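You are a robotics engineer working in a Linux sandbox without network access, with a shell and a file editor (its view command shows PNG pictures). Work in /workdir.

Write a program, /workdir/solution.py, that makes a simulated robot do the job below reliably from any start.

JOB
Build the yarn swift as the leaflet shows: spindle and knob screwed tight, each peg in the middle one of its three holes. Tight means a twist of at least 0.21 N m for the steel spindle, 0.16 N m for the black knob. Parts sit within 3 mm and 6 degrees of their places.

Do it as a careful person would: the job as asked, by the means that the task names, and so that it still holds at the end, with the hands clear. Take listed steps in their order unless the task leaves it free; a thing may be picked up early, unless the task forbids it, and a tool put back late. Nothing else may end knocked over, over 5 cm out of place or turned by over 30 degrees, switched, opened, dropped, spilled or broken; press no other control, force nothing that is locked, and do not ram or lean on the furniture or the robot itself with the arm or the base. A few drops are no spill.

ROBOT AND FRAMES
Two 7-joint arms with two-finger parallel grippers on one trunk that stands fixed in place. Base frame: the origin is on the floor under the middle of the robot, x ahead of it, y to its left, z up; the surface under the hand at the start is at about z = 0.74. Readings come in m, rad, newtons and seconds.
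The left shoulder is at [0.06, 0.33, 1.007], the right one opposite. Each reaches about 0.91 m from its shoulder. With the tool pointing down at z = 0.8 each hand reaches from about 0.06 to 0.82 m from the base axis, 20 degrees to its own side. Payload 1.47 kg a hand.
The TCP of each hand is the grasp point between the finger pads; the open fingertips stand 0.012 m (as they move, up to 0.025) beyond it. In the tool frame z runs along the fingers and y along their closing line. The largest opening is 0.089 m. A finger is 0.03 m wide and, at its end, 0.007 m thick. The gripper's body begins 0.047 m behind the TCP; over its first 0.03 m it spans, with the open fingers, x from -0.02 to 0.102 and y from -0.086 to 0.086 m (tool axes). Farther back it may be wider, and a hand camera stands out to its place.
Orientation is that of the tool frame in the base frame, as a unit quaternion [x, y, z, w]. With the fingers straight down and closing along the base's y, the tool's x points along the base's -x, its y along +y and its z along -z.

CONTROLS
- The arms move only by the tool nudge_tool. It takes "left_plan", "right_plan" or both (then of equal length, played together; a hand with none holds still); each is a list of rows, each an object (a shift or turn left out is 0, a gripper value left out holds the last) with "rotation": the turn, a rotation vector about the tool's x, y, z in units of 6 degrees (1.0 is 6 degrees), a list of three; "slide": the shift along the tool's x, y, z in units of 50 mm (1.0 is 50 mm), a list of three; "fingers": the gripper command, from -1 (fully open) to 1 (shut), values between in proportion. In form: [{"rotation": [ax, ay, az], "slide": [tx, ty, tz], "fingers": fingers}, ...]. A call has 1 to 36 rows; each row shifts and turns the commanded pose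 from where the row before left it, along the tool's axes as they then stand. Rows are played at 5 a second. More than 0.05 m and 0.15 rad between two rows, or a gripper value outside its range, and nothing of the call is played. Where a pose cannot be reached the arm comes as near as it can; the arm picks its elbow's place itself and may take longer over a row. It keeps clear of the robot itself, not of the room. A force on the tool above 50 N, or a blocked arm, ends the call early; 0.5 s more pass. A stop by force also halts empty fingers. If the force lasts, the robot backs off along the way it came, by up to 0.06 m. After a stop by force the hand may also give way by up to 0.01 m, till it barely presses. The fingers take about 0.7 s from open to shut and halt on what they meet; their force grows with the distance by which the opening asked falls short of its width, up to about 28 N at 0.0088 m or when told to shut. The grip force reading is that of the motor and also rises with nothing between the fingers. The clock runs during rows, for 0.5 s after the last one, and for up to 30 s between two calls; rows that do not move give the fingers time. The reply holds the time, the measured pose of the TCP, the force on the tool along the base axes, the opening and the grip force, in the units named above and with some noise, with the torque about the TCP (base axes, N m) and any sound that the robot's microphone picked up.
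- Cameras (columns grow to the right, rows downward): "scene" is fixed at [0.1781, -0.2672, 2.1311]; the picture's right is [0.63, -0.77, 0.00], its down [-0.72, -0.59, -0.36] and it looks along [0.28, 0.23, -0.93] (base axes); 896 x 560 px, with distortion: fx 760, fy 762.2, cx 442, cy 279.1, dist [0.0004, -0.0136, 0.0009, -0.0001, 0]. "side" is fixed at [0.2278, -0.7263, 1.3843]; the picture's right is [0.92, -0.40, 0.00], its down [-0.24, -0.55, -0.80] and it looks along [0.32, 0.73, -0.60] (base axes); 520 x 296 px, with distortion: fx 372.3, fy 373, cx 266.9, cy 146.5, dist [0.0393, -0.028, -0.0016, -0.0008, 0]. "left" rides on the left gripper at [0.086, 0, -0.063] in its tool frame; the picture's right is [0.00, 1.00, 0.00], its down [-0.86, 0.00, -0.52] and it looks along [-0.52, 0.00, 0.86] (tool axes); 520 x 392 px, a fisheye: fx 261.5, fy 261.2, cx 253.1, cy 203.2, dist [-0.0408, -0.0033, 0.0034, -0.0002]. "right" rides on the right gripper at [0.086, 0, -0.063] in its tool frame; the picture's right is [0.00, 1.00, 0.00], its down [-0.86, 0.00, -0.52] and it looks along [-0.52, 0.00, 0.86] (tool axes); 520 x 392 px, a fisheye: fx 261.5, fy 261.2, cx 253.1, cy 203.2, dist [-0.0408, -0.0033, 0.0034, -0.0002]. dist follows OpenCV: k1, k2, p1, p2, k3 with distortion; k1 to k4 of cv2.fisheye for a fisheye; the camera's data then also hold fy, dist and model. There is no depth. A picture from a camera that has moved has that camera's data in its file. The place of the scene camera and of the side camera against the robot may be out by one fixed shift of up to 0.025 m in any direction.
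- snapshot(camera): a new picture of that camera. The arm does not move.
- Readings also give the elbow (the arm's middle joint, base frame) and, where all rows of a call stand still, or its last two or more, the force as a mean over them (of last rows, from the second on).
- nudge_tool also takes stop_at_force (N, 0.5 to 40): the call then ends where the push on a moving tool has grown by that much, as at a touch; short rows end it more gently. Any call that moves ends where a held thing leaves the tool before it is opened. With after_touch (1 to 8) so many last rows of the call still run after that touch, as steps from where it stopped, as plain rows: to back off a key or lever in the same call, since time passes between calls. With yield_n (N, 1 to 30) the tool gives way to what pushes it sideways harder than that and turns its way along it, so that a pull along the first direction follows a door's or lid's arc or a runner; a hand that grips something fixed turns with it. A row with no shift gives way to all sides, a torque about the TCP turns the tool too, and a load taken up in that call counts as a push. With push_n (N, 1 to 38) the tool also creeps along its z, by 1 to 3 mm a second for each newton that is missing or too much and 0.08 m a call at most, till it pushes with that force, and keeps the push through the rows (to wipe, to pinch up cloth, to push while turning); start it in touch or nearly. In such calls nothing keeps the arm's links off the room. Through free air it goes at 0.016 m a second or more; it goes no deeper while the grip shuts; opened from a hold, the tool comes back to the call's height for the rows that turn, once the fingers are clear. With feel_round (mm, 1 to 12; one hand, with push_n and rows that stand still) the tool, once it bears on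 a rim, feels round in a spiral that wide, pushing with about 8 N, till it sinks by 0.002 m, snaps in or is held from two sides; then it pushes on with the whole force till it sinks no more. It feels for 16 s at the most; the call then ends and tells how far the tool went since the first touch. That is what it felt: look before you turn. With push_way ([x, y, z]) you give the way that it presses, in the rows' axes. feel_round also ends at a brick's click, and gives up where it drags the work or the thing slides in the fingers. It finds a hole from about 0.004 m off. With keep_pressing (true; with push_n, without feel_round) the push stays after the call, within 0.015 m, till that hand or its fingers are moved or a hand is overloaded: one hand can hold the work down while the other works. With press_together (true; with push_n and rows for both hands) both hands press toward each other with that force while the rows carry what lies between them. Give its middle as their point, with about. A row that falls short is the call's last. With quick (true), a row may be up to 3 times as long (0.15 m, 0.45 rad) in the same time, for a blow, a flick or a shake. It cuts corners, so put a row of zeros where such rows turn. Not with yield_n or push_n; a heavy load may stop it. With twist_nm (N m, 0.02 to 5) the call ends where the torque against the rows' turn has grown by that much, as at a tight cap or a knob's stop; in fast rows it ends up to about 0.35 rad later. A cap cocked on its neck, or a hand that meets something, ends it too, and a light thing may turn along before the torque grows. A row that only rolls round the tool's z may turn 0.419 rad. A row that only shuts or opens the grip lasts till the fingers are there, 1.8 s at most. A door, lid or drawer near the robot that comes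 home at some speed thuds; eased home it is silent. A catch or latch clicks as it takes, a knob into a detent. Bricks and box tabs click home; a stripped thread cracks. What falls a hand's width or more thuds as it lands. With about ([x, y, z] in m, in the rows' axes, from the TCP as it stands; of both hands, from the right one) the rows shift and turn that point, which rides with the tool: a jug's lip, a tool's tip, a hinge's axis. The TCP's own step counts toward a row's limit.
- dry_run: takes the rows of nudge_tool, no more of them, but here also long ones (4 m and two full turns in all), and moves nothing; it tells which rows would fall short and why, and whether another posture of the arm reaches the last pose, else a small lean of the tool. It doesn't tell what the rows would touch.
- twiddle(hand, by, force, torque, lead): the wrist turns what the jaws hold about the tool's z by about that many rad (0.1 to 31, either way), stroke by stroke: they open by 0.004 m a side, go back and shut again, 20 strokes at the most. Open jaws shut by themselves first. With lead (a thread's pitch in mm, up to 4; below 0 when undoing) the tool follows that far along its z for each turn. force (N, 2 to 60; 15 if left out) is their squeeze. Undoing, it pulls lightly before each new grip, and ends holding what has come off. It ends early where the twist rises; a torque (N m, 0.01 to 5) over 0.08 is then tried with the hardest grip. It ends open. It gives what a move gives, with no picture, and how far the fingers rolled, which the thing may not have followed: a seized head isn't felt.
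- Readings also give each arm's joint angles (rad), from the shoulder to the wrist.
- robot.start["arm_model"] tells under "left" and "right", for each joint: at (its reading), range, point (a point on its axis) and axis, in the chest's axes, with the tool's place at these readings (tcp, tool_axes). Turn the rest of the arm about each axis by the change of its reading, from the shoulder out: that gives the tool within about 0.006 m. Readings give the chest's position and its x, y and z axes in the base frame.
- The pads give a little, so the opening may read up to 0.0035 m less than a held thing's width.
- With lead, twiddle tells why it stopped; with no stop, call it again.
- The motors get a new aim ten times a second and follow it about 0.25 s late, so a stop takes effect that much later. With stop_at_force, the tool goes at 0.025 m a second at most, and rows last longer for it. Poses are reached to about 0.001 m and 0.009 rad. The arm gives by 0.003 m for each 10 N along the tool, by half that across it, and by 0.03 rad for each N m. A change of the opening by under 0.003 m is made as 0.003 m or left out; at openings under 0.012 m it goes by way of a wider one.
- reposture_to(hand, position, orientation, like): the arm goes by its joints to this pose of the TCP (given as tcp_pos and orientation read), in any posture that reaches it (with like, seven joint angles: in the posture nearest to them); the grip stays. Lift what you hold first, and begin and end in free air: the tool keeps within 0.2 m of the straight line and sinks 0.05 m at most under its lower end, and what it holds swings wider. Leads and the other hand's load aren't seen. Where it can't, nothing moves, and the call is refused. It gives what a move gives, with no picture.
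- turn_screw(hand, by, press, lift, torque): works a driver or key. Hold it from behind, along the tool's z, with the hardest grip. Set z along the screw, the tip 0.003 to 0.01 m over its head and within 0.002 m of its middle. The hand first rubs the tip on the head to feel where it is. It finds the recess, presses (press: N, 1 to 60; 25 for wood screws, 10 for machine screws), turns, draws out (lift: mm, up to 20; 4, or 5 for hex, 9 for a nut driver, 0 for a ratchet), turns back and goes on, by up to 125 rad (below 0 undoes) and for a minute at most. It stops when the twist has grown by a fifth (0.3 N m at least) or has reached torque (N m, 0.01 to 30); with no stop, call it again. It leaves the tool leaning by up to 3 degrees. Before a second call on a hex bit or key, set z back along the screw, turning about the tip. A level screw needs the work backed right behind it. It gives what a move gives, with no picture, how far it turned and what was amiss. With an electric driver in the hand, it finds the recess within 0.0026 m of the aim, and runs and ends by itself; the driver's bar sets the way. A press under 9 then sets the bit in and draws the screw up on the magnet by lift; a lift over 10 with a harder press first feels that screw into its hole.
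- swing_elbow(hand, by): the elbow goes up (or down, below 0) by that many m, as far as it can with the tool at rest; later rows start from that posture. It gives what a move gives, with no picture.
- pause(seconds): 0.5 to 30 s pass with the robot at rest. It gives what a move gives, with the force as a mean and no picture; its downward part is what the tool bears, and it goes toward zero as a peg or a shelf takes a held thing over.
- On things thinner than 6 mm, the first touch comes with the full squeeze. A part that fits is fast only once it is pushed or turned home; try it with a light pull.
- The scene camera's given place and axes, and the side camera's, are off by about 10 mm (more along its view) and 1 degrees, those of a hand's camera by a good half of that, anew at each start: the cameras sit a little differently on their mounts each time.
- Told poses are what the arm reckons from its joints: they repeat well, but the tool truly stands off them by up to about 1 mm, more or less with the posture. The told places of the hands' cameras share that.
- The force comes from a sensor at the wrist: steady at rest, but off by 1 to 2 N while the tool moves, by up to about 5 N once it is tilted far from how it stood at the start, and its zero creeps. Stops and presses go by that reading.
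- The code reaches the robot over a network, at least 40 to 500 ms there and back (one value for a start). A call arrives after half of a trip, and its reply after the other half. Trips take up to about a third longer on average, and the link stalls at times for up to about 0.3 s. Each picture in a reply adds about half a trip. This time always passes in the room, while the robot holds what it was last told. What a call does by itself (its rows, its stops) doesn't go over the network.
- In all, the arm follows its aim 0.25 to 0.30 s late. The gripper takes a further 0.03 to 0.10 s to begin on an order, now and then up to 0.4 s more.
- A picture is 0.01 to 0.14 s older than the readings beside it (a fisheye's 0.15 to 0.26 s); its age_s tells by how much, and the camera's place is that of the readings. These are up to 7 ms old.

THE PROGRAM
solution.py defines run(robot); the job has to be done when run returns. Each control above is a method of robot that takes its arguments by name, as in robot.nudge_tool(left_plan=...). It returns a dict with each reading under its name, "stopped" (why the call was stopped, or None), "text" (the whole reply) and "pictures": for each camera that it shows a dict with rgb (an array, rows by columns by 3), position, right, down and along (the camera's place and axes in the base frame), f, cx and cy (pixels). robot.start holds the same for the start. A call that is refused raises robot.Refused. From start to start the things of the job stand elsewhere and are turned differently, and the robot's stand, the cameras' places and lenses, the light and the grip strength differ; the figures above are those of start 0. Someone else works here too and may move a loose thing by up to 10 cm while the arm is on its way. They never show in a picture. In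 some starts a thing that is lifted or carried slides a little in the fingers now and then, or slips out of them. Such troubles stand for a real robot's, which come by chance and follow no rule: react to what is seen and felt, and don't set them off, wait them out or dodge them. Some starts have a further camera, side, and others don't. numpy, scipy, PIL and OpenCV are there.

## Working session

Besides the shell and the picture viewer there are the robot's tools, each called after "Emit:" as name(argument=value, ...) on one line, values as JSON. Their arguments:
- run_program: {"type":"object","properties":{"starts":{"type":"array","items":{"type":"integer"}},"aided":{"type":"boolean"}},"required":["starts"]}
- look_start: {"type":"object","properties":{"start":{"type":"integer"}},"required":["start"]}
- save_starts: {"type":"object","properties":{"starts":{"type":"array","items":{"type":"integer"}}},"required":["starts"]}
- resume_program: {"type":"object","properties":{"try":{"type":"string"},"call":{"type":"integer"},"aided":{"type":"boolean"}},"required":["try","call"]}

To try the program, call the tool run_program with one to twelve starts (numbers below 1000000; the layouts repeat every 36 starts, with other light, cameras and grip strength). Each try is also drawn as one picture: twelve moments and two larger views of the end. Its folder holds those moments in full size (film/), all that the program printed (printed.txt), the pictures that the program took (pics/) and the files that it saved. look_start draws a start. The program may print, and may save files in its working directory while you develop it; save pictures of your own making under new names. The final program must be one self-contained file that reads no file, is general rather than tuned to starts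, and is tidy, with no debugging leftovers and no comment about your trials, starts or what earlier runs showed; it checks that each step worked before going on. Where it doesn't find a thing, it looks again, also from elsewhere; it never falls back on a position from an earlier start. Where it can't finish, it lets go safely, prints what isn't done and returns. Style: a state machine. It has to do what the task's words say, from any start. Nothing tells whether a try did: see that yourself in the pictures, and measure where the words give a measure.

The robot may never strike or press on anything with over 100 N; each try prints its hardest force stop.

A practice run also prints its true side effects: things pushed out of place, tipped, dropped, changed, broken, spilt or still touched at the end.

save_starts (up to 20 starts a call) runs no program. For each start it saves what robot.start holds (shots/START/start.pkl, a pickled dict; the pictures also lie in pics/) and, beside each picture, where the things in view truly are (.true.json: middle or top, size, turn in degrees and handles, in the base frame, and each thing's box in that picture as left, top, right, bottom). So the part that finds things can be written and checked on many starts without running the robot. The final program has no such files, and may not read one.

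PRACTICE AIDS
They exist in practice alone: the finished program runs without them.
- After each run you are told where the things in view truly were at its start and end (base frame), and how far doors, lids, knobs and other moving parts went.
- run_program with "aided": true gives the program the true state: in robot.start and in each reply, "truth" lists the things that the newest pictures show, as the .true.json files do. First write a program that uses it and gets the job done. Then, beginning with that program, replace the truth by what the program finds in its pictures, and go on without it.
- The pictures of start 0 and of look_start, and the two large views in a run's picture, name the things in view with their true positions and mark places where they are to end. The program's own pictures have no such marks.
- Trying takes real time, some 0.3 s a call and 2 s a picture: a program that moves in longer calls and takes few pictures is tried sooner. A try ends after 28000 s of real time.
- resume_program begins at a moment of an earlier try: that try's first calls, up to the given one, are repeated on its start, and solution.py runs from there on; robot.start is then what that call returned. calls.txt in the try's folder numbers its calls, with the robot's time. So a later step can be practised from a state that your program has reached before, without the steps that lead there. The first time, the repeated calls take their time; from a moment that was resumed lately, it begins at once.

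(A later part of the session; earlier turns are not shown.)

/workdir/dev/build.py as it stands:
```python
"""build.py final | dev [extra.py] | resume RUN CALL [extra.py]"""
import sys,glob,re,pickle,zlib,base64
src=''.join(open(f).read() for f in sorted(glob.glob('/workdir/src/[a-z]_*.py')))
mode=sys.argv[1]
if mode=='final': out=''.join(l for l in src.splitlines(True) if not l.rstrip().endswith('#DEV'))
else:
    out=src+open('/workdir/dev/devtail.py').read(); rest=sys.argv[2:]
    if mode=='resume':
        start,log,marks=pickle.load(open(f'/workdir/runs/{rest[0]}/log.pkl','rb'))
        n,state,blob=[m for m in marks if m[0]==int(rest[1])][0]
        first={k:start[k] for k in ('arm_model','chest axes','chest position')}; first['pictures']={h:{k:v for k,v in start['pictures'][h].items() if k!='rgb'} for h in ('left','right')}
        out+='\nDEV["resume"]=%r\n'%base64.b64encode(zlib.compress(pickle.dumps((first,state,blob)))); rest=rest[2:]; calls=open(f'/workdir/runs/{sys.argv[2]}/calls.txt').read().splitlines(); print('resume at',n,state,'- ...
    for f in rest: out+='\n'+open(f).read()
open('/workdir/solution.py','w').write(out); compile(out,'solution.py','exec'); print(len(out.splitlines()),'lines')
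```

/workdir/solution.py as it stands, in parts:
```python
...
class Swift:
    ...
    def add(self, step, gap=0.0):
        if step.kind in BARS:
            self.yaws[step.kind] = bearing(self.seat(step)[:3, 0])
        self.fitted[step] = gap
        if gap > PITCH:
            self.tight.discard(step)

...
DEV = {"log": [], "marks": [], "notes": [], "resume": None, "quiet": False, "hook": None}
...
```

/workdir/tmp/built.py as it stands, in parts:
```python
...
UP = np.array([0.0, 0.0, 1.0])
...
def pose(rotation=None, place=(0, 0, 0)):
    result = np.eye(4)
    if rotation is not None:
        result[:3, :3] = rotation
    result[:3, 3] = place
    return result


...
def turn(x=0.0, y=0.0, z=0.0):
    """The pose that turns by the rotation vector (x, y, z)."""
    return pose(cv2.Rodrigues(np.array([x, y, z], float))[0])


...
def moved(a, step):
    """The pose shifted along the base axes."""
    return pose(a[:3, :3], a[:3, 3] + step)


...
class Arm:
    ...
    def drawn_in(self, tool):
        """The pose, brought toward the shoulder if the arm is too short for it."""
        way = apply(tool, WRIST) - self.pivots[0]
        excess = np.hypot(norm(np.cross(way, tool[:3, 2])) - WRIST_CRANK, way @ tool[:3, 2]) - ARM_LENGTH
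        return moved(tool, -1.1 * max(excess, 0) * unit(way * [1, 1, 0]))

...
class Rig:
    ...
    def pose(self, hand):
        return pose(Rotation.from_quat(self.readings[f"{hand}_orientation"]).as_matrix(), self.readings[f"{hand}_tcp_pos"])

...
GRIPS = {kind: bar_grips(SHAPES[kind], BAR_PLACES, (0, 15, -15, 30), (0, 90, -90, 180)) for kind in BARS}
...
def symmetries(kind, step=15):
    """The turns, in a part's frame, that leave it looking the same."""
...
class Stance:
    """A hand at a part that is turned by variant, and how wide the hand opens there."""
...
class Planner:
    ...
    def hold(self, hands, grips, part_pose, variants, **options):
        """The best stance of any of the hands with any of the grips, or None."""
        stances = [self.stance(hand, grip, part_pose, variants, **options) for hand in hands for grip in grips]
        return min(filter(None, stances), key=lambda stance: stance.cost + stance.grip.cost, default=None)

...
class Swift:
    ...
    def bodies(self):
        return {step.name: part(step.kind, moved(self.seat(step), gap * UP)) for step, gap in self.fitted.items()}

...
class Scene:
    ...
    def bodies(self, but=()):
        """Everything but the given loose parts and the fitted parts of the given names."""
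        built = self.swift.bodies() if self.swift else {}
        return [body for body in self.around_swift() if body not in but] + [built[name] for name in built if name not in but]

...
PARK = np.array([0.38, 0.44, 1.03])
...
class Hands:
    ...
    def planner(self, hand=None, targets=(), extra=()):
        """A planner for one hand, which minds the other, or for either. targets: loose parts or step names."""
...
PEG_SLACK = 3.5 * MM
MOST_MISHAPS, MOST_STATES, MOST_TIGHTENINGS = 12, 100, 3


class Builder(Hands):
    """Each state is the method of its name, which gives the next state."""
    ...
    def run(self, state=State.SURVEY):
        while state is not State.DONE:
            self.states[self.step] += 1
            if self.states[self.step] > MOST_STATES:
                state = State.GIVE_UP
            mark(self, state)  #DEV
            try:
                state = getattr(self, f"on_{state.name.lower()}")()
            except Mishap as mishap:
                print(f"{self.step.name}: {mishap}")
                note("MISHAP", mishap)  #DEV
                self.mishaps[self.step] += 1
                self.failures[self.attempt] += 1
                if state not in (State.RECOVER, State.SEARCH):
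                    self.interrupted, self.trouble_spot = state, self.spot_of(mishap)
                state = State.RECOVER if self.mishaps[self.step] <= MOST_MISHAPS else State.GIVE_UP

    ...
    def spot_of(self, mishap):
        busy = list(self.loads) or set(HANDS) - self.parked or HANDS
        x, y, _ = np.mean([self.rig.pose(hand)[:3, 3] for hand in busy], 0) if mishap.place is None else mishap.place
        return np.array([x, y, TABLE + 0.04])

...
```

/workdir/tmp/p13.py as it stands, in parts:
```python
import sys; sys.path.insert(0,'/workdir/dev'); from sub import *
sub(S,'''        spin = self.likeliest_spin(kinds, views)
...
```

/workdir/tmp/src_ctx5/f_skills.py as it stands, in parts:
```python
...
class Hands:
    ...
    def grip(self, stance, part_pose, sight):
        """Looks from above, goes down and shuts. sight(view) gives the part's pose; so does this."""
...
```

```bash
cd /workdir; cat src/d_plan.py
```

```text
# ---------------------------------------------------------------------------------------------
# Ways to hold the parts
# ---------------------------------------------------------------------------------------------

ARMS, FEET = ("beech arm", "walnut arm"), ("beech foot", "walnut foot")
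BARS = ARMS + FEET


@dataclass(eq=False)
class Grip:
    """The tool's pose in a part's frame. mounts: whether the part can be fitted while held so."""
    tool: np.ndarray
    width: float
    cost: float
    mounts: bool


def pinch(width, point, tilt=0, aside=0, depth=0, frame=np.eye(4), cost=0.0, mounts=False):
    """A grip (mm, degrees) with a point of the part depth behind the fingertips and aside from their middle."""
    tool = frame @ moved(pointing_down(0, tilt * DEG), np.array(point) * MM)
    return Grip(tool @ shift(-aside * MM, 0, depth * MM - fingertip(width * MM)), width * MM, cost, mounts)


def bar_grips(shape, places, tilts, rolls=(0,)):
    """Grips across a bar's +x half, tilted along it and rolled about it.

    places: distances from its middle, below zero with the camera outside, and their costs.
    """
    grips = []
    for (place, cost), tilt, roll in itertools.product(places, tilts, rolls):
        slant = abs(wrap(roll, 90))
        width, height = np.ptp(shape.corners, axis=0)[[2, 1] if round(roll / 90) % 2 else [1, 2]] / MM
        low = 2.5 + 15 * abs(np.sin(tilt * DEG)) + (width / 2 + 13) * np.sin(slant * DEG) - height / 2
        frame = shift(*shape.middle) @ turn(z=np.pi * (place < 0)) @ turn(x=roll * DEG)
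        grips.append(pinch(width + slant / 8, (place, 0, low), tilt, frame=frame, mounts=roll == 0,
                           cost=cost + abs(tilt) / 40 + slant / 2))
    return grips


def drum_grips(width, height, mounts):
    """Grips across a round part from all slants, firm ones and ones that keep clear of the table."""
    return [pinch(width, (0, 0, height), tilt, aside, depth, mounts=mounts,
                  cost=cost + abs(np.sin(tilt * DEG)) + abs(aside) / 15)
            for tilt in range(-180, 180, 12) for aside in (-9, 0, 9) for depth, cost in ((0.5, 3.5), (2.5, 1.4), (6, 0.5))]


BAR_PLACES = ((42, 0), (-42, 0.8), (70, 2.5), (-70, 3.3))
LEANING_GRIPS = {kind: bar_grips(SHAPES[kind], BAR_PLACES, (0, 15, -15), (9, -9, 16, -16)) for kind in BARS}
GRIPS = {kind: bar_grips(SHAPES[kind], BAR_PLACES, (0, 15, -15, 30), (0, 90, -90, 180)) for kind in BARS}
GRIPS.update({
    "spacer": [pinch(27, (0, 0, 12), mounts=True)] + drum_grips(27, 16, True),
    "ring": [pinch(26.5, (0, 0, 1.5), mounts=True)] + drum_grips(26.5, 4.5, True),
    "knob": [pinch(30, (0, 0, 6), mounts=True)] + drum_grips(30, 13, False),
    "spindle": [pinch(8, (0, 0, 75), mounts=True), pinch(8, (0, 0, 84), cost=1.5, mounts=True),
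                *(pinch(29.5, (0, 0, 29), side * tilt, 0, 6, cost=abs(tilt - 90) / 40)
                  for side in (-1, 1) for tilt in (70, 90, 110, 125)),
                *(pinch(16, (0, 0, radius), 0, aside, frame=shift(z=29 * MM) @ turn(x=np.pi / 2), cost=radius / 4 + abs(aside) / 12)
                  for radius in (7, 9) for aside in (-8, 0, 8)),
                *(pinch(8, (0, 0, place), side * tilt, 0, depth, cost=1 + abs(place - 35) / 30 + abs(tilt - 98) / 30)
                  for side in (-1, 1) for place, tilt, depth in (
                      (3, 98, 10), (3, 120, 9), (58, 98, 6), (68, 98, 5), (80, 98, 4), (95, 98, 3),
                      (57, 80, 4), (57, 68, 2), (72, 80, 2.5), (72, 68, 0)))],
    "peg": [pinch(14, (0, 0, 35), mounts=True), pinch(14, (0, 0, 44), cost=2.0, mounts=True),
            *(pinch(14, (0, 0, place), side * (90 + tilt), 0, depth, cost=place / 30 + abs(tilt) / 15)
              for side in (-1, 1) for place in (20, 50, 75)
              for tilt, depth in ((0, 4), (20, 1), (-20, 1), (35, -3), (-35, -3)))],
})
FOOT_HOLDS = bar_grips(SHAPES["beech foot"], ((84, 0),), (-25, -33, -41, -50)) + \
    bar_grips(SHAPES["beech foot"], ((-84, 0.3),), (20, 33))
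ARM_HOLDS = bar_grips(SHAPES["beech arm"], ((147, 0),), (0, -15, -30)) + \
    bar_grips(SHAPES["beech arm"], ((-147, 0.3),), (0, 15, 30))
COLLAR_HOLDS = [pinch(29.5, (0, 0, 28), -40, -8, 1.5), pinch(29.5, (0, 0, 28), -33, -8, 1.5, cost=0.5)]


@lru_cache(maxsize=None)
def symmetries(kind, step=15):
    """The turns, in a part's frame, that leave it looking the same."""
    if kind in BARS:
        return [np.eye(4), turn(z=np.pi)]
    middle = SHAPES[kind].middle
    flips = [np.eye(4), shift(*middle) @ turn(y=np.pi) @ shift(*-middle)][:2 if kind in ("spacer", "ring") else 1]
    return [flip @ turn(z=angle * DEG) for flip in flips for angle in range(0, 360, step)]


# ---------------------------------------------------------------------------------------------
# Planning
# ---------------------------------------------------------------------------------------------

HOVER = 55 * MM
STANDOFF = 65 * MM


class Relief:
    """A height map of what stands on the table. The hands come to everything from straight above."""

    ORIGIN, SIZE = np.array([-0.1, -0.8]), np.array([650, 800])
    CROWDING = ((0, 8.0), (1, 4.0), (2, 2.0), (3, 1.0), (5, 0.3), (7, 0.0))

    def __init__(self, points):
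        heights = np.full(self.SIZE, TABLE, np.float32)
        np.maximum.at(heights, self.cells(points), points[:, 2])
        self.maps = {0: cv2.morphologyEx(heights, cv2.MORPH_CLOSE, np.ones((5, 5)))}

    def cells(self, points):
        cells = np.clip(np.rint((points[..., :2] - self.ORIGIN) / CELL).astype(int), 0, self.SIZE - 1)
        return cells[..., 0], cells[..., 1]

    def widened(self, margin):
        if margin not in self.maps:
            self.maps[margin] = cv2.dilate(self.maps[0], cv2.getStructuringElement(cv2.MORPH_ELLIPSE, (2 * margin + 1,) * 2))
        return self.maps[margin]

    def rise(self, points, margin=12):
        """How far the points must rise to be over everything within margin cells of them."""
        return (self.widened(margin)[self.cells(points)] - points[:, 2]).max()

    def crowding(self, tool, opening):
        """A cost for how close the gripper comes to things beside it; infinity if it touches."""
        skin = gripper(opening).skin
        points = apply(tool, skin)
        points[:, 2] -= 4 * MM * ramp(fingertip(opening) - skin[:, 2], 0.01, 0.04)
        cells, crowding = self.cells(points), np.inf
        for margin, cost in self.CROWDING:
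            if (self.widened(margin)[cells] > points[:, 2] - 0.5 * MM).any():
                break
            crowding = cost
        return crowding

    def distances(self):
        """How far each cell is from the nearest thing."""
        return cv2.distanceTransform((self.maps[0] < TABLE + 2 * MM).astype(np.uint8), cv2.DIST_L2, 5) * CELL


@dataclass
class Stance:
    """A hand at a part that is turned by variant, and how wide the hand opens there."""
    cost: float
    hand: str
    grip: Grip
    variant: np.ndarray
    opening: float

    def tool(self, part_pose):
        return part_pose @ self.variant @ self.grip.tool


@dataclass
class Transfer:
    """How a part is taken and set down. With a meeting it changes hands there, in the receiver's stance."""
    cost: float
    take: Stance
    give: Stance
    meeting: np.ndarray = None
    receiver: Stance = None


def cheapest(options):
    return min((option for option in options if option), key=lambda option: option.cost, default=None)


@lru_cache(maxsize=None)
def shared_grips(kind, first, second):
    """The turns of the second grip at which a hand can take the part over from one with the first."""
    def gap(relative, openings, backs):
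        points = apply(relative, gripper(openings[1]).skin)
        return min(gripper(openings[0]).distance(points + back).min() for back in backs)

    variants, ways = [], (0, 0.5 * STANDOFF, STANDOFF)
    for variant in symmetries(kind, 45):
        relative = inverse(first.tool) @ variant @ second.tool
        if (gap(relative, (first.width, second.width + 0.024), [-way * relative[:3, 2] for way in ways]) > 5 * MM
                and gap(relative, (first.width + 0.016, second.width), [way * UP for way in ways]) > 5 * MM):
            variants.append(variant)
    return variants


class Planner:
    """Chooses stances among the things on the table.

    The targets are about to be gripped. failures: how often each hand and grip has led to a mishap.
    """

    def __init__(self, arms, obstacles, targets, failures):
        self.arms, self.failures = arms, failures
        self.bare = Relief(obstacles)
        self.full = Relief(np.vstack([obstacles] + [body.skin() for body in targets])) if targets else self.bare

    def stance(self, hand, grip, part_pose, variants, taking=True, rise=HOVER, sequel=lambda tool: [], penalty=lambda tool: 0):
        """The best stance with this grip, or None. sequel: the poses that the hand goes on to; penalty: a further cost."""
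        arm, relief, best = self.arms[hand], self.full if taking else self.bare, None
        tools = [part_pose @ variant @ grip.tool for variant in variants]
        doubt = 3 * max(self.failures[hand, grip] - 1, 0)
        strains = [doubt + max(arm.strain(each) + penalty(each) for each in [tool, *sequel(tool)]) for tool in tools]
        for k in np.argsort(strains):
            limit, later = best.cost if best else np.inf, sequel(tools[k])
            if strains[k] >= limit:
                break
            shut = max(self.bare.crowding(tool, grip.width) for tool in [tools[k], *later])
            if strains[k] + shut >= limit:
                continue
            crowding, opening = min((relief.crowding(tools[k], grip.width + play) + abs(play - 0.022) * 10, grip.width + play)
                                    for play in (0.030, 0.022, 0.016, 0.012, 0.008))
            cost = strains[k] + max(shut, crowding)
            if cost < limit and arm.reaches(tools[k], moved(tools[k], rise * UP), *later[-1:]):
                best = Stance(cost, hand, grip, variants[k], opening)
        return best

    def hold(self, hands, grips, part_pose, variants, **options):
        """The best stance of any of the hands with any of the grips, or None."""
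        stances = [self.stance(hand, grip, part_pose, variants, **options) for hand in hands for grip in grips]
        return min(filter(None, stances), key=lambda stance: stance.cost + stance.grip.cost, default=None)

    def carry(self, body, grips, goal, variants, hands=HANDS, **options):
        """The best way to take the part to the goal in one hand, or None."""
        best = None
        for grip, hand in itertools.product(sorted(grips, key=lambda grip: grip.cost), hands):
            if best and grip.cost + 2.0 >= best.cost:
                break
            take = self.stance(hand, grip, body.pose, symmetries(body.kind))
            if give := take and self.stance(hand, grip, goal, variants, False, **options):
                best = cheapest([best, Transfer(grip.cost + take.cost + give.cost, take, give)])
        return best

    def hand_over(self, body, grips, goal, variants, hands=HANDS, **options):
        """The best way to take the part in one hand and bring it to the goal in the other, or None."""
        takes = [self.stance(OTHER[hand], grip, body.pose, symmetries(body.kind)) for hand in hands for grip in GRIPS[body.kind]]
        gives = [self.stance(hand, grip, goal, variants, False, **options) for hand in hands for grip in grips]
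        pairs = [Transfer(take.cost + take.grip.cost + give.cost + give.grip.cost, take, give)
                 for take, give in itertools.product(filter(None, takes), filter(None, gives)) if take.hand != give.hand]
        for pair in sorted(pairs, key=lambda pair: pair.cost):
            for variant, meeting in self.meetings(body, pair):
                pair.meeting, pair.receiver = meeting, Stance(0.0, pair.give.hand, pair.give.grip, variant, pair.give.grip.width + 0.024)
                return pair
        return None

    def meetings(self, body, pair):
        """Poses in the air at which both hands can hold the part, with the turn of the receiver's grip.

        Crossed closing lines come first, since each pair of pads then squares the part for the other.
        """
        giver, receiver, options = self.arms[pair.take.hand], self.arms[pair.give.hand], []
        first = pair.take.grip.tool
        for variant in shared_grips(body.kind, pair.take.grip, pair.give.grip):
            second = variant @ pair.give.grip.tool
            across, down = unit((first - second)[:3, 2]), (first + second)[:3, 2]
            downs = [unit(down)] if norm(down) > 0.3 else [unit(np.cross(across, side * first[:3, 1])) for side in (-1, 1)]
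            for down, heading, x, y in itertools.product(downs, (60, 90, 120), (0.42, 0.52), (-0.1, 0.0, 0.1)):
                upright = pose(np.array([across, np.cross(across, down), -down]))
                meeting = shift(x, y, TABLE + 0.15) @ turn(z=-giver.side * heading * DEG) @ upright @ shift(*-body.shape.middle)
                strain = giver.strain(meeting @ first) + receiver.strain(meeting @ second)
                options.append((strain + abs(y) + 5 * abs(first[:3, 1] @ second[:3, 1]), variant, meeting))
        for cost, variant, meeting in sorted(options, key=lambda option: option[0]):
            tools = [meeting @ first, meeting @ variant @ pair.give.grip.tool]
            if np.isfinite(cost):
                points = np.vstack([body.at(meeting).skin()] + [apply(tool, gripper(0.06).skin) for tool in tools])
                lift = (max(self.bare.rise(points), TABLE + 0.04 - points[:, 2].min()) + 0.025) * UP
                if all(arm.reaches(moved(tool, lift), moved(tool, lift) @ shift(z=-STANDOFF))
                       for arm, tool in zip((giver, receiver), tools)):
                    yield variant, moved(meeting, lift)

    def free_spots(self, body, attitude, area, site, keep_out, for_both):
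        """Poses in which the part can lie on a clear spot away from the site, the best first."""
        distances, spots = self.bare.distances(), []
        places = np.mgrid[area[0, 0]:area[1, 0]:0.015, area[0, 1]:area[1, 1]:0.015, TABLE:TABLE + 0.5].reshape(3, -1).T
        near, far = np.sort([norm((places - arm.pivots[0])[:, :2]) for arm in self.arms.values()], 0)
        costs = norm(places - body.middle) + 4 * np.maximum((far if for_both else near) - 0.62, 0) + 4 * np.maximum(0.3 - near, 0)
        costs += 20 * np.maximum(0.31 - places[:, 0], 0)
        for angle in np.arange(0, 360, 15) * DEG:
            lying = turn(z=angle) @ resting(body.kind, attitude)
            skin = apply(lying, body.shape.skin)[:, :2]
            points = places[:, None, :2] + np.unique(np.rint(skin / 0.012), axis=0) * 0.012
            room = np.minimum(distances[self.bare.cells(points)], norm(points - site[:2]) - keep_out + 0.03).min(1)
            inside = ((points > area[0]) & (points < area[1])).all((1, 2))
            merit = np.where(inside & (room > 0.025), costs + 8 * np.maximum(0.05 - room, 0), np.inf)
            spots.append((merit.min(), moved(lying, places[merit.argmin()])))
        spots.sort(key=lambda spot: spot[0])
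        turns = symmetries(body.kind, 90) if len(body.shape.drums) and abs(attitude[2, 2]) < 0.99 else [np.eye(4)]
        return [spot @ each for merit, spot in spots if np.isfinite(merit) and merit < spots[0][0] + 0.12 for each in turns]

    def viewpoint(self, place, hands, points, avoid):
        """A hand and a pose for it that looks down at the place aslant, from a heading unlike those to avoid.

        The points ride on the tool and stay clear of everything.
        """
        options = []
        for hand, heading, tilt in itertools.product(hands, np.arange(0, 360, 20) * DEG, np.array([-15, 0, 15]) * DEG):
            tool = pointing_down(heading, tilt)
            tool = moved(tool, place + [0, 0, 0.01] - apply(tool, [-0.03, 0, 0.13]))
            tool = moved(tool, max(self.bare.rise(apply(tool, points)) + 0.03, 0) * UP)
            alike = sum(abs(wrap(heading - other)) < 90 * DEG for other in avoid)
            options.append((self.arms[hand].strain(tool) + 3 * alike + 10 * tool[2, 3] + (tilt < 0), hand, tool))
        for _, hand, tool in sorted(options, key=lambda option: option[0]):
            if self.arms[hand].reaches(tool):
                return hand, tool
        raise Mishap("no hand can look at that place")

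    def route(self, hand, start, goal, points, floor):
        """Poses a row apart that take the points, which ride on the tool, over everything on the way."""
        arm = self.arms[hand]
        ends = [np.r_[tool[:3, 3], arm.twist(tool), attitude_of(tool)[1]] for tool in (start, goal)]
        change = ends[1] - ends[0]
        turning = abs(change[3] + arm.azimuth(goal[:3, 3]) - arm.azimuth(start[:3, 3]))
        count = int(max(norm(change[:3]) / 0.035, np.hypot(turning, norm(change[4:])) / 0.125)) + 1
        tools = [moved(turn(*v[4:]) @ pose(arm.upright(v[:3], v[3])[:3, :3]), v[:3]) for v in np.linspace(*ends, count + 1)]
        heights = []
        for tool in tools:
            placed = apply(tool, points)
            heights.append(tool[2, 3] + max(self.bare.rise(placed) + 0.015, floor - placed[:, 2].min(), 0))
        heights = np.minimum(np.maximum.accumulate(heights), np.maximum.accumulate(heights[::-1])[::-1])
        heights = cv2.dilate(heights, np.ones(3)).ravel()
        corners = [start, *(arm.drawn_in(moved(tool, (height - tool[2, 3]) * UP)) for tool, height in zip(tools, heights)), goal]
        return [step for a, b in zip(corners, corners[1:]) if not np.allclose(a, b, atol=0.3 * MM)
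                for step in straight(a, b, 0.045)]
```

```bash
cd /workdir; python3 dev/build.py final; cat > tmp/unused.py <<'E'
import ast,builtins,collections,re
src=open('/workdir/solution.py').read(); t=ast.parse(src)
loads=collections.Counter(); 
for n in ast.walk(t):
    if isinstance(n,ast.Name) and isinstance(n.ctx,ast.Load): loads[n.id]+=1
    if isinstance(n,ast.Attribute) and isinstance(n.ctx,ast.Load): loads[n.attr]+=1
defs=set()
for n in ast.walk(t):
    if isinstance(n,(ast.FunctionDef,ast.ClassDef)): defs.add(n.name)
    if isinstance(n,ast.Name) and isinstance(n.ctx,ast.Store): defs.add(n.id)
    if isinstance(n,ast.Attribute) and isinstance(n.ctx,ast.Store): defs.add(n.attr)
    if isinstance(n,ast.alias): defs.add((n.asname or n.name).split('.')[0])
    if isinstance(n,ast.arg): defs.add(n.arg)
    if isinstance(n,ast.ExceptHandler) and n.name: defs.add(n.name)
print('never read:',sorted(d for d in defs if not loads[d] and not d.startswith('on_')))
print('undefined:',sorted({n.id for n in ast.walk(t) if isinstance(n,ast.Name) and isinstance(n.ctx,ast.Load) and n.id not in defs and not hasattr(builtins,n.id)}))
for f in ast.walk(t):
    if isinstance(f,ast.FunctionDef):
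        st={n.id for n in ast.walk(f) if isinstance(n,ast.Name) and isinstance(n.ctx,ast.Store)}|{a.arg for a in f.args.args}
        ld={n.id for n in ast.walk(f) if isinstance(n,ast.Name) and isinstance(n.ctx,ast.Load)}
        u=st-ld-{'_','self'}
        if u: print('unused local',f.name,u)
print('long lines',[(i+1,len(l)) for i,l in enumerate(src.splitlines()) if len(l)>130])
print(re.findall(r'.*(?:DEV|truth|open\(|pickle|start ?\d).*',src))
print([l.strip() for l in src.splitlines() if l.strip().startswith('#') and '----' not in l])
E
python3 tmp/unused.py; python3 -m pyflakes solution.py 2>&1 | head
```

```text
2560 lines
never read: ['_', '__bool__']
undefined: []
long lines [(1130, 132), (1305, 137), (1676, 132), (1779, 134), (2219, 133), (2386, 134)]
[]
['# Poses (4 x 4 matrices)', '# Shapes', "# Each part's origin is the middle of its underside as it sits in the finished swift.", '# The ways in which each part can lie; the first is the usual one.', '# Pictures', "# The materials against which a part's outline cannot be made out.", "# Fitting a part's outline to pictures", "# Dark side faces merge with their shadows, so the top face's border is used as well.", '# Searching the table', '# The arms', '# Ways to hold the parts', '# Planning', '# The job and the table', '# A cross has the same outline after each quarter turn, so one that roughly fits has made none.', '# Skills', "# Camera places, headings and tilts for the left hand; the right hand's are their mirror images.", '# The state machine']
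python3.13: No module named pyflakes
```

```bash
cd /workdir; for n in 1130 1305 1676 1779 2219 2386; do sed -n "${n}p" solution.py; done
```

```text
                *(pinch(16, (0, 0, radius), 0, aside, frame=shift(z=29 * MM) @ turn(x=np.pi / 2), cost=radius / 4 + abs(aside) / 12)
                pair.meeting, pair.receiver = meeting, Stance(0.0, pair.give.hand, pair.give.grip, variant, pair.give.grip.width + 0.024)
        self.area = np.array([[table[:, 0].min() + 0.04, parts[:, 1].min() + 0.015], [parts[:, 0].max(), table[:, 1].max() - 0.04]])
            here, there = (rig.arms[hand].drawn_in(moved(tool, max(PARK[2] - tool[2, 3], 0) * UP)) for tool in (rig.pose(hand), goal))
        """Yields more and more views, each lot with the place it is of: the block, the whole table, then its parts from close by."""
            stance = self.planner(hand, [step.name]).hold([hand], GRIPS["peg"][:1], swift.bodies()[step.name].pose, symmetries("peg"))
```

```bash
cd /workdir; cat > tmp/p14.py <<'E'
import sys; sys.path.insert(0,'/workdir/dev'); from sub import *
sub(P,'''@ turn(x=np.pi / 2), cost=radius / 4 + abs(aside) / 12)
                  for radius in (7, 9)''','''@ turn(x=np.pi / 2),
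                        cost=radius / 4 + abs(aside) / 12) for radius in (7, 9)''')
sub(P,'''                pair.meeting, pair.receiver = meeting, Stance(0.0, pair.give.hand, pair.give.grip, variant, pair.give.grip.width + 0.024)
''','''                pair.meeting = meeting
                pair.receiver = Stance(0.0, pair.give.hand, pair.give.grip, variant, pair.give.grip.width + 0.024)
''')
sub(S,'''parts[:, 1].min() + 0.015], [parts[:, 0].max()''','''parts[:, 1].min() + 0.015],
                              [parts[:, 0].max()''')
sub(K,'''            here, there = (rig.arms[hand].drawn_in(moved(tool, max(PARK[2] - tool[2, 3], 0) * UP)) for tool in (rig.pose(hand), goal))
''','''            here, there = (rig.arms[hand].drawn_in(moved(tool, max(PARK[2] - tool[2, 3], 0) * UP))
                           for tool in (rig.pose(hand), goal))
''')
sub(M,'''"""Yields more and more views, each lot with the place it is of: the block, the whole table, then its parts from close by."""''',
 '''"""Yields further views with the place they are of: the block, the whole table, then its parts from close by."""''')
sub(M,'''            stance = self.planner(hand, [step.name]).hold([hand], GRIPS["peg"][:1], swift.bodies()[step.name].pose, symmetries("peg"))
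''','''            peg = swift.bodies()[step.name].pose
            stance = self.planner(hand, [step.name]).hold([hand], GRIPS["peg"][:1], peg, symmetries("peg"))
''')
sub(M,'''MOST_MISHAPS, MOST_STATES, MOST_TIGHTENINGS = 12, 100, 3
''','''MOST_MISHAPS, MOST_STATES, MOST_TIGHTENINGS = 12, 100, 3
# A fit or a plan that is left without data counts as a mishap too.
SETBACKS = (Mishap, ValueError, LookupError)
''')
sub(M,'''            except Mishap as mishap:
                print(f"{self.step.name}: {mishap}")''','''            except SETBACKS as mishap:
                print(f"{self.step.name}: {mishap}")''')
sub(M,'''            except Mishap as mishap:
                print(f"while letting go''','''            except SETBACKS as mishap:
                print(f"while letting go''')
sub(M,'''        x, y, _ = np.mean([self.rig.pose(hand)[:3, 3] for hand in busy], 0) if mishap.place is None else mishap.place
''','''        x, y, _ = getattr(mishap, "place", np.mean([self.rig.pose(hand)[:3, 3] for hand in busy], 0))
''')
E
grep -n "Mishap(" src/*.py | grep -v 'raise Mishap(f\?"[^"]*")' 
```

```text
src/c_arms.py:12:class Mishap(Exception):
src/c_arms.py:149:            raise Mishap(stopped)
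src/g_machine.py:196:        raise Mishap(f"there is no way to grip the {self.step.kind}", bodies[0].middle)
```

```bash
cd /workdir; python3 - <<'E'
s=open('tmp/p14.py').read()
s=s.replace('''\'\'\'        x, y, _ = getattr(mishap, "place", np.mean([self.rig.pose(hand)[:3, 3] for hand in busy], 0))
''','''\'\'\'        place = getattr(mishap, "place", None)
        x, y, _ = np.mean([self.rig.pose(hand)[:3, 3] for hand in busy], 0) if place is None else place
''')
open('tmp/p14.py','w').write(s)
E
python3 tmp/p14.py && python3 dev/build.py final && python3 tmp/unused.py | head -5; diff -r tmp/src_before_p13 src; python3 -c "
import importlib.util,sys
sp=importlib.util.spec_from_file_location('sol','solution.py'); m=importlib.util.module_from_spec(sp); sys.modules['sol']=m; sp.loader.exec_module(m); print('ok',m.run)"; cp solution.py tmp/final_v1.py
```

```text
2567 lines
never read: ['_', '__bool__']
undefined: []
long lines []
[]
['# Poses (4 x 4 matrices)', '# Shapes', "# Each part's origin is the middle of its underside as it sits in the finished swift.", '# The ways in which each part can lie; the first is the usual one.', '# Pictures', "# The materials against which a part's outline cannot be made out.", "# Fitting a part's outline to pictures", "# Dark side faces merge with their shadows, so the top face's border is used as well.", '# Searching the table', '# The arms', '# Ways to hold the parts', '# Planning', '# The job and the table', '# A cross has the same outline after each quarter turn, so one that roughly fits has made none.', '# Skills', "# Camera places, headings and tilts for the left hand; the right hand's are their mirror images.", '# The state machine', '# A fit or a plan that is left without data counts as a mishap too.']
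diff -r tmp/src_before_p13/d_plan.py src/d_plan.py
59,60c59,60
<                 *(pinch(16, (0, 0, radius), 0, aside, frame=shift(z=29 * MM) @ turn(x=np.pi / 2), cost=radius / 4 + abs(aside) / 12)
<                   for radius in (7, 9) for aside in (-8, 0, 8)),
---
>                 *(pinch(16, (0, 0, radius), 0, aside, frame=shift(z=29 * MM) @ turn(x=np.pi / 2),
>                         cost=radius / 4 + abs(aside) / 12) for radius in (7, 9) for aside in (-8, 0, 8)),
234c234,235
<                 pair.meeting, pair.receiver = meeting, Stance(0.0, pair.give.hand, pair.give.grip, variant, pair.give.grip.width + 0.024)
---
>                 pair.meeting = meeting
>                 pair.receiver = Stance(0.0, pair.give.hand, pair.give.grip, variant, pair.give.grip.width + 0.024)
diff -r tmp/src_before_p13/e_scene.py src/e_scene.py
103c103,104
<         spin = self.likeliest_spin(kinds, views)
---
>         # A cross has the same outline after each quarter turn, so one that roughly fits has made none.
>         spin = wrap(self.likeliest_spin(kinds, views), np.pi / 2 if match.share > 0.4 else np.pi)
293c294,295
<         self.area = np.array([[table[:, 0].min() + 0.04, parts[:, 1].min() + 0.015], [parts[:, 0].max(), table[:, 1].max() - 0.04]])
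---
>         self.area = np.array([[table[:, 0].min() + 0.04, parts[:, 1].min() + 0.015],
>                               [parts[:, 0].max(), table[:, 1].max() - 0.04]])
diff -r tmp/src_before_p13/f_skills.py src/f_skills.py
71c71,72
<             here, there = (rig.arms[hand].drawn_in(moved(tool, max(PARK[2] - tool[2, 3], 0) * UP)) for tool in (rig.pose(hand), goal))
---
>             here, there = (rig.arms[hand].drawn_in(moved(tool, max(PARK[2] - tool[2, 3], 0) * UP))
>                            for tool in (rig.pose(hand), goal))
336a338,343
>     def is_held_back(self, hand):
>         """Whether the load resists a short lift."""
>         self.rig.move(hand, moved(self.rig.pose(hand), 4 * MM * UP))
>         note("lift", self.rig.force(hand)[2] - self.loads[hand].hanging)  #DEV
>         return self.rig.force(hand)[2] < self.loads[hand].hanging - 1.7
> 
344,345c351,353
<             if gap < face - 1.4 * MM:
<                 gap = self.lower(hand, moved(self.rig.pose(hand), -gap * UP), gap, PEG_PUSH)
---
>             home = moved(self.rig.pose(hand), -gap * UP)
>             if gap < face - 1.4 * MM or self.is_held_back(hand):
>                 gap = self.lower(hand, home, gap, PEG_PUSH)
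diff -r tmp/src_before_p13/g_machine.py src/g_machine.py
29a30,31
> # A fit or a plan that is left without data counts as a mishap too.
> SETBACKS = (Mishap, ValueError, LookupError)
52c54
<             except Mishap as mishap:
---
>             except SETBACKS as mishap:
76c78
<         """Yields more and more views, each lot with the place it is of: the block, the whole table, then its parts from close by."""
---
>         """Yields further views with the place they are of: the block, the whole table, then its parts from close by."""
247c249,250
<             stance = self.planner(hand, [step.name]).hold([hand], GRIPS["peg"][:1], swift.bodies()[step.name].pose, symmetries("peg"))
---
>             peg = swift.bodies()[step.name].pose
>             stance = self.planner(hand, [step.name]).hold([hand], GRIPS["peg"][:1], peg, symmetries("peg"))
373c376,377
<         x, y, _ = np.mean([self.rig.pose(hand)[:3, 3] for hand in busy], 0) if mishap.place is None else mishap.place
---
>         place = getattr(mishap, "place", None)
>         x, y, _ = np.mean([self.rig.pose(hand)[:3, 3] for hand in busy], 0) if place is None else place
411c415
<             except Mishap as mishap:
---
>             except SETBACKS as mishap:
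ok <function run at 0x7f88c68ea480>
```

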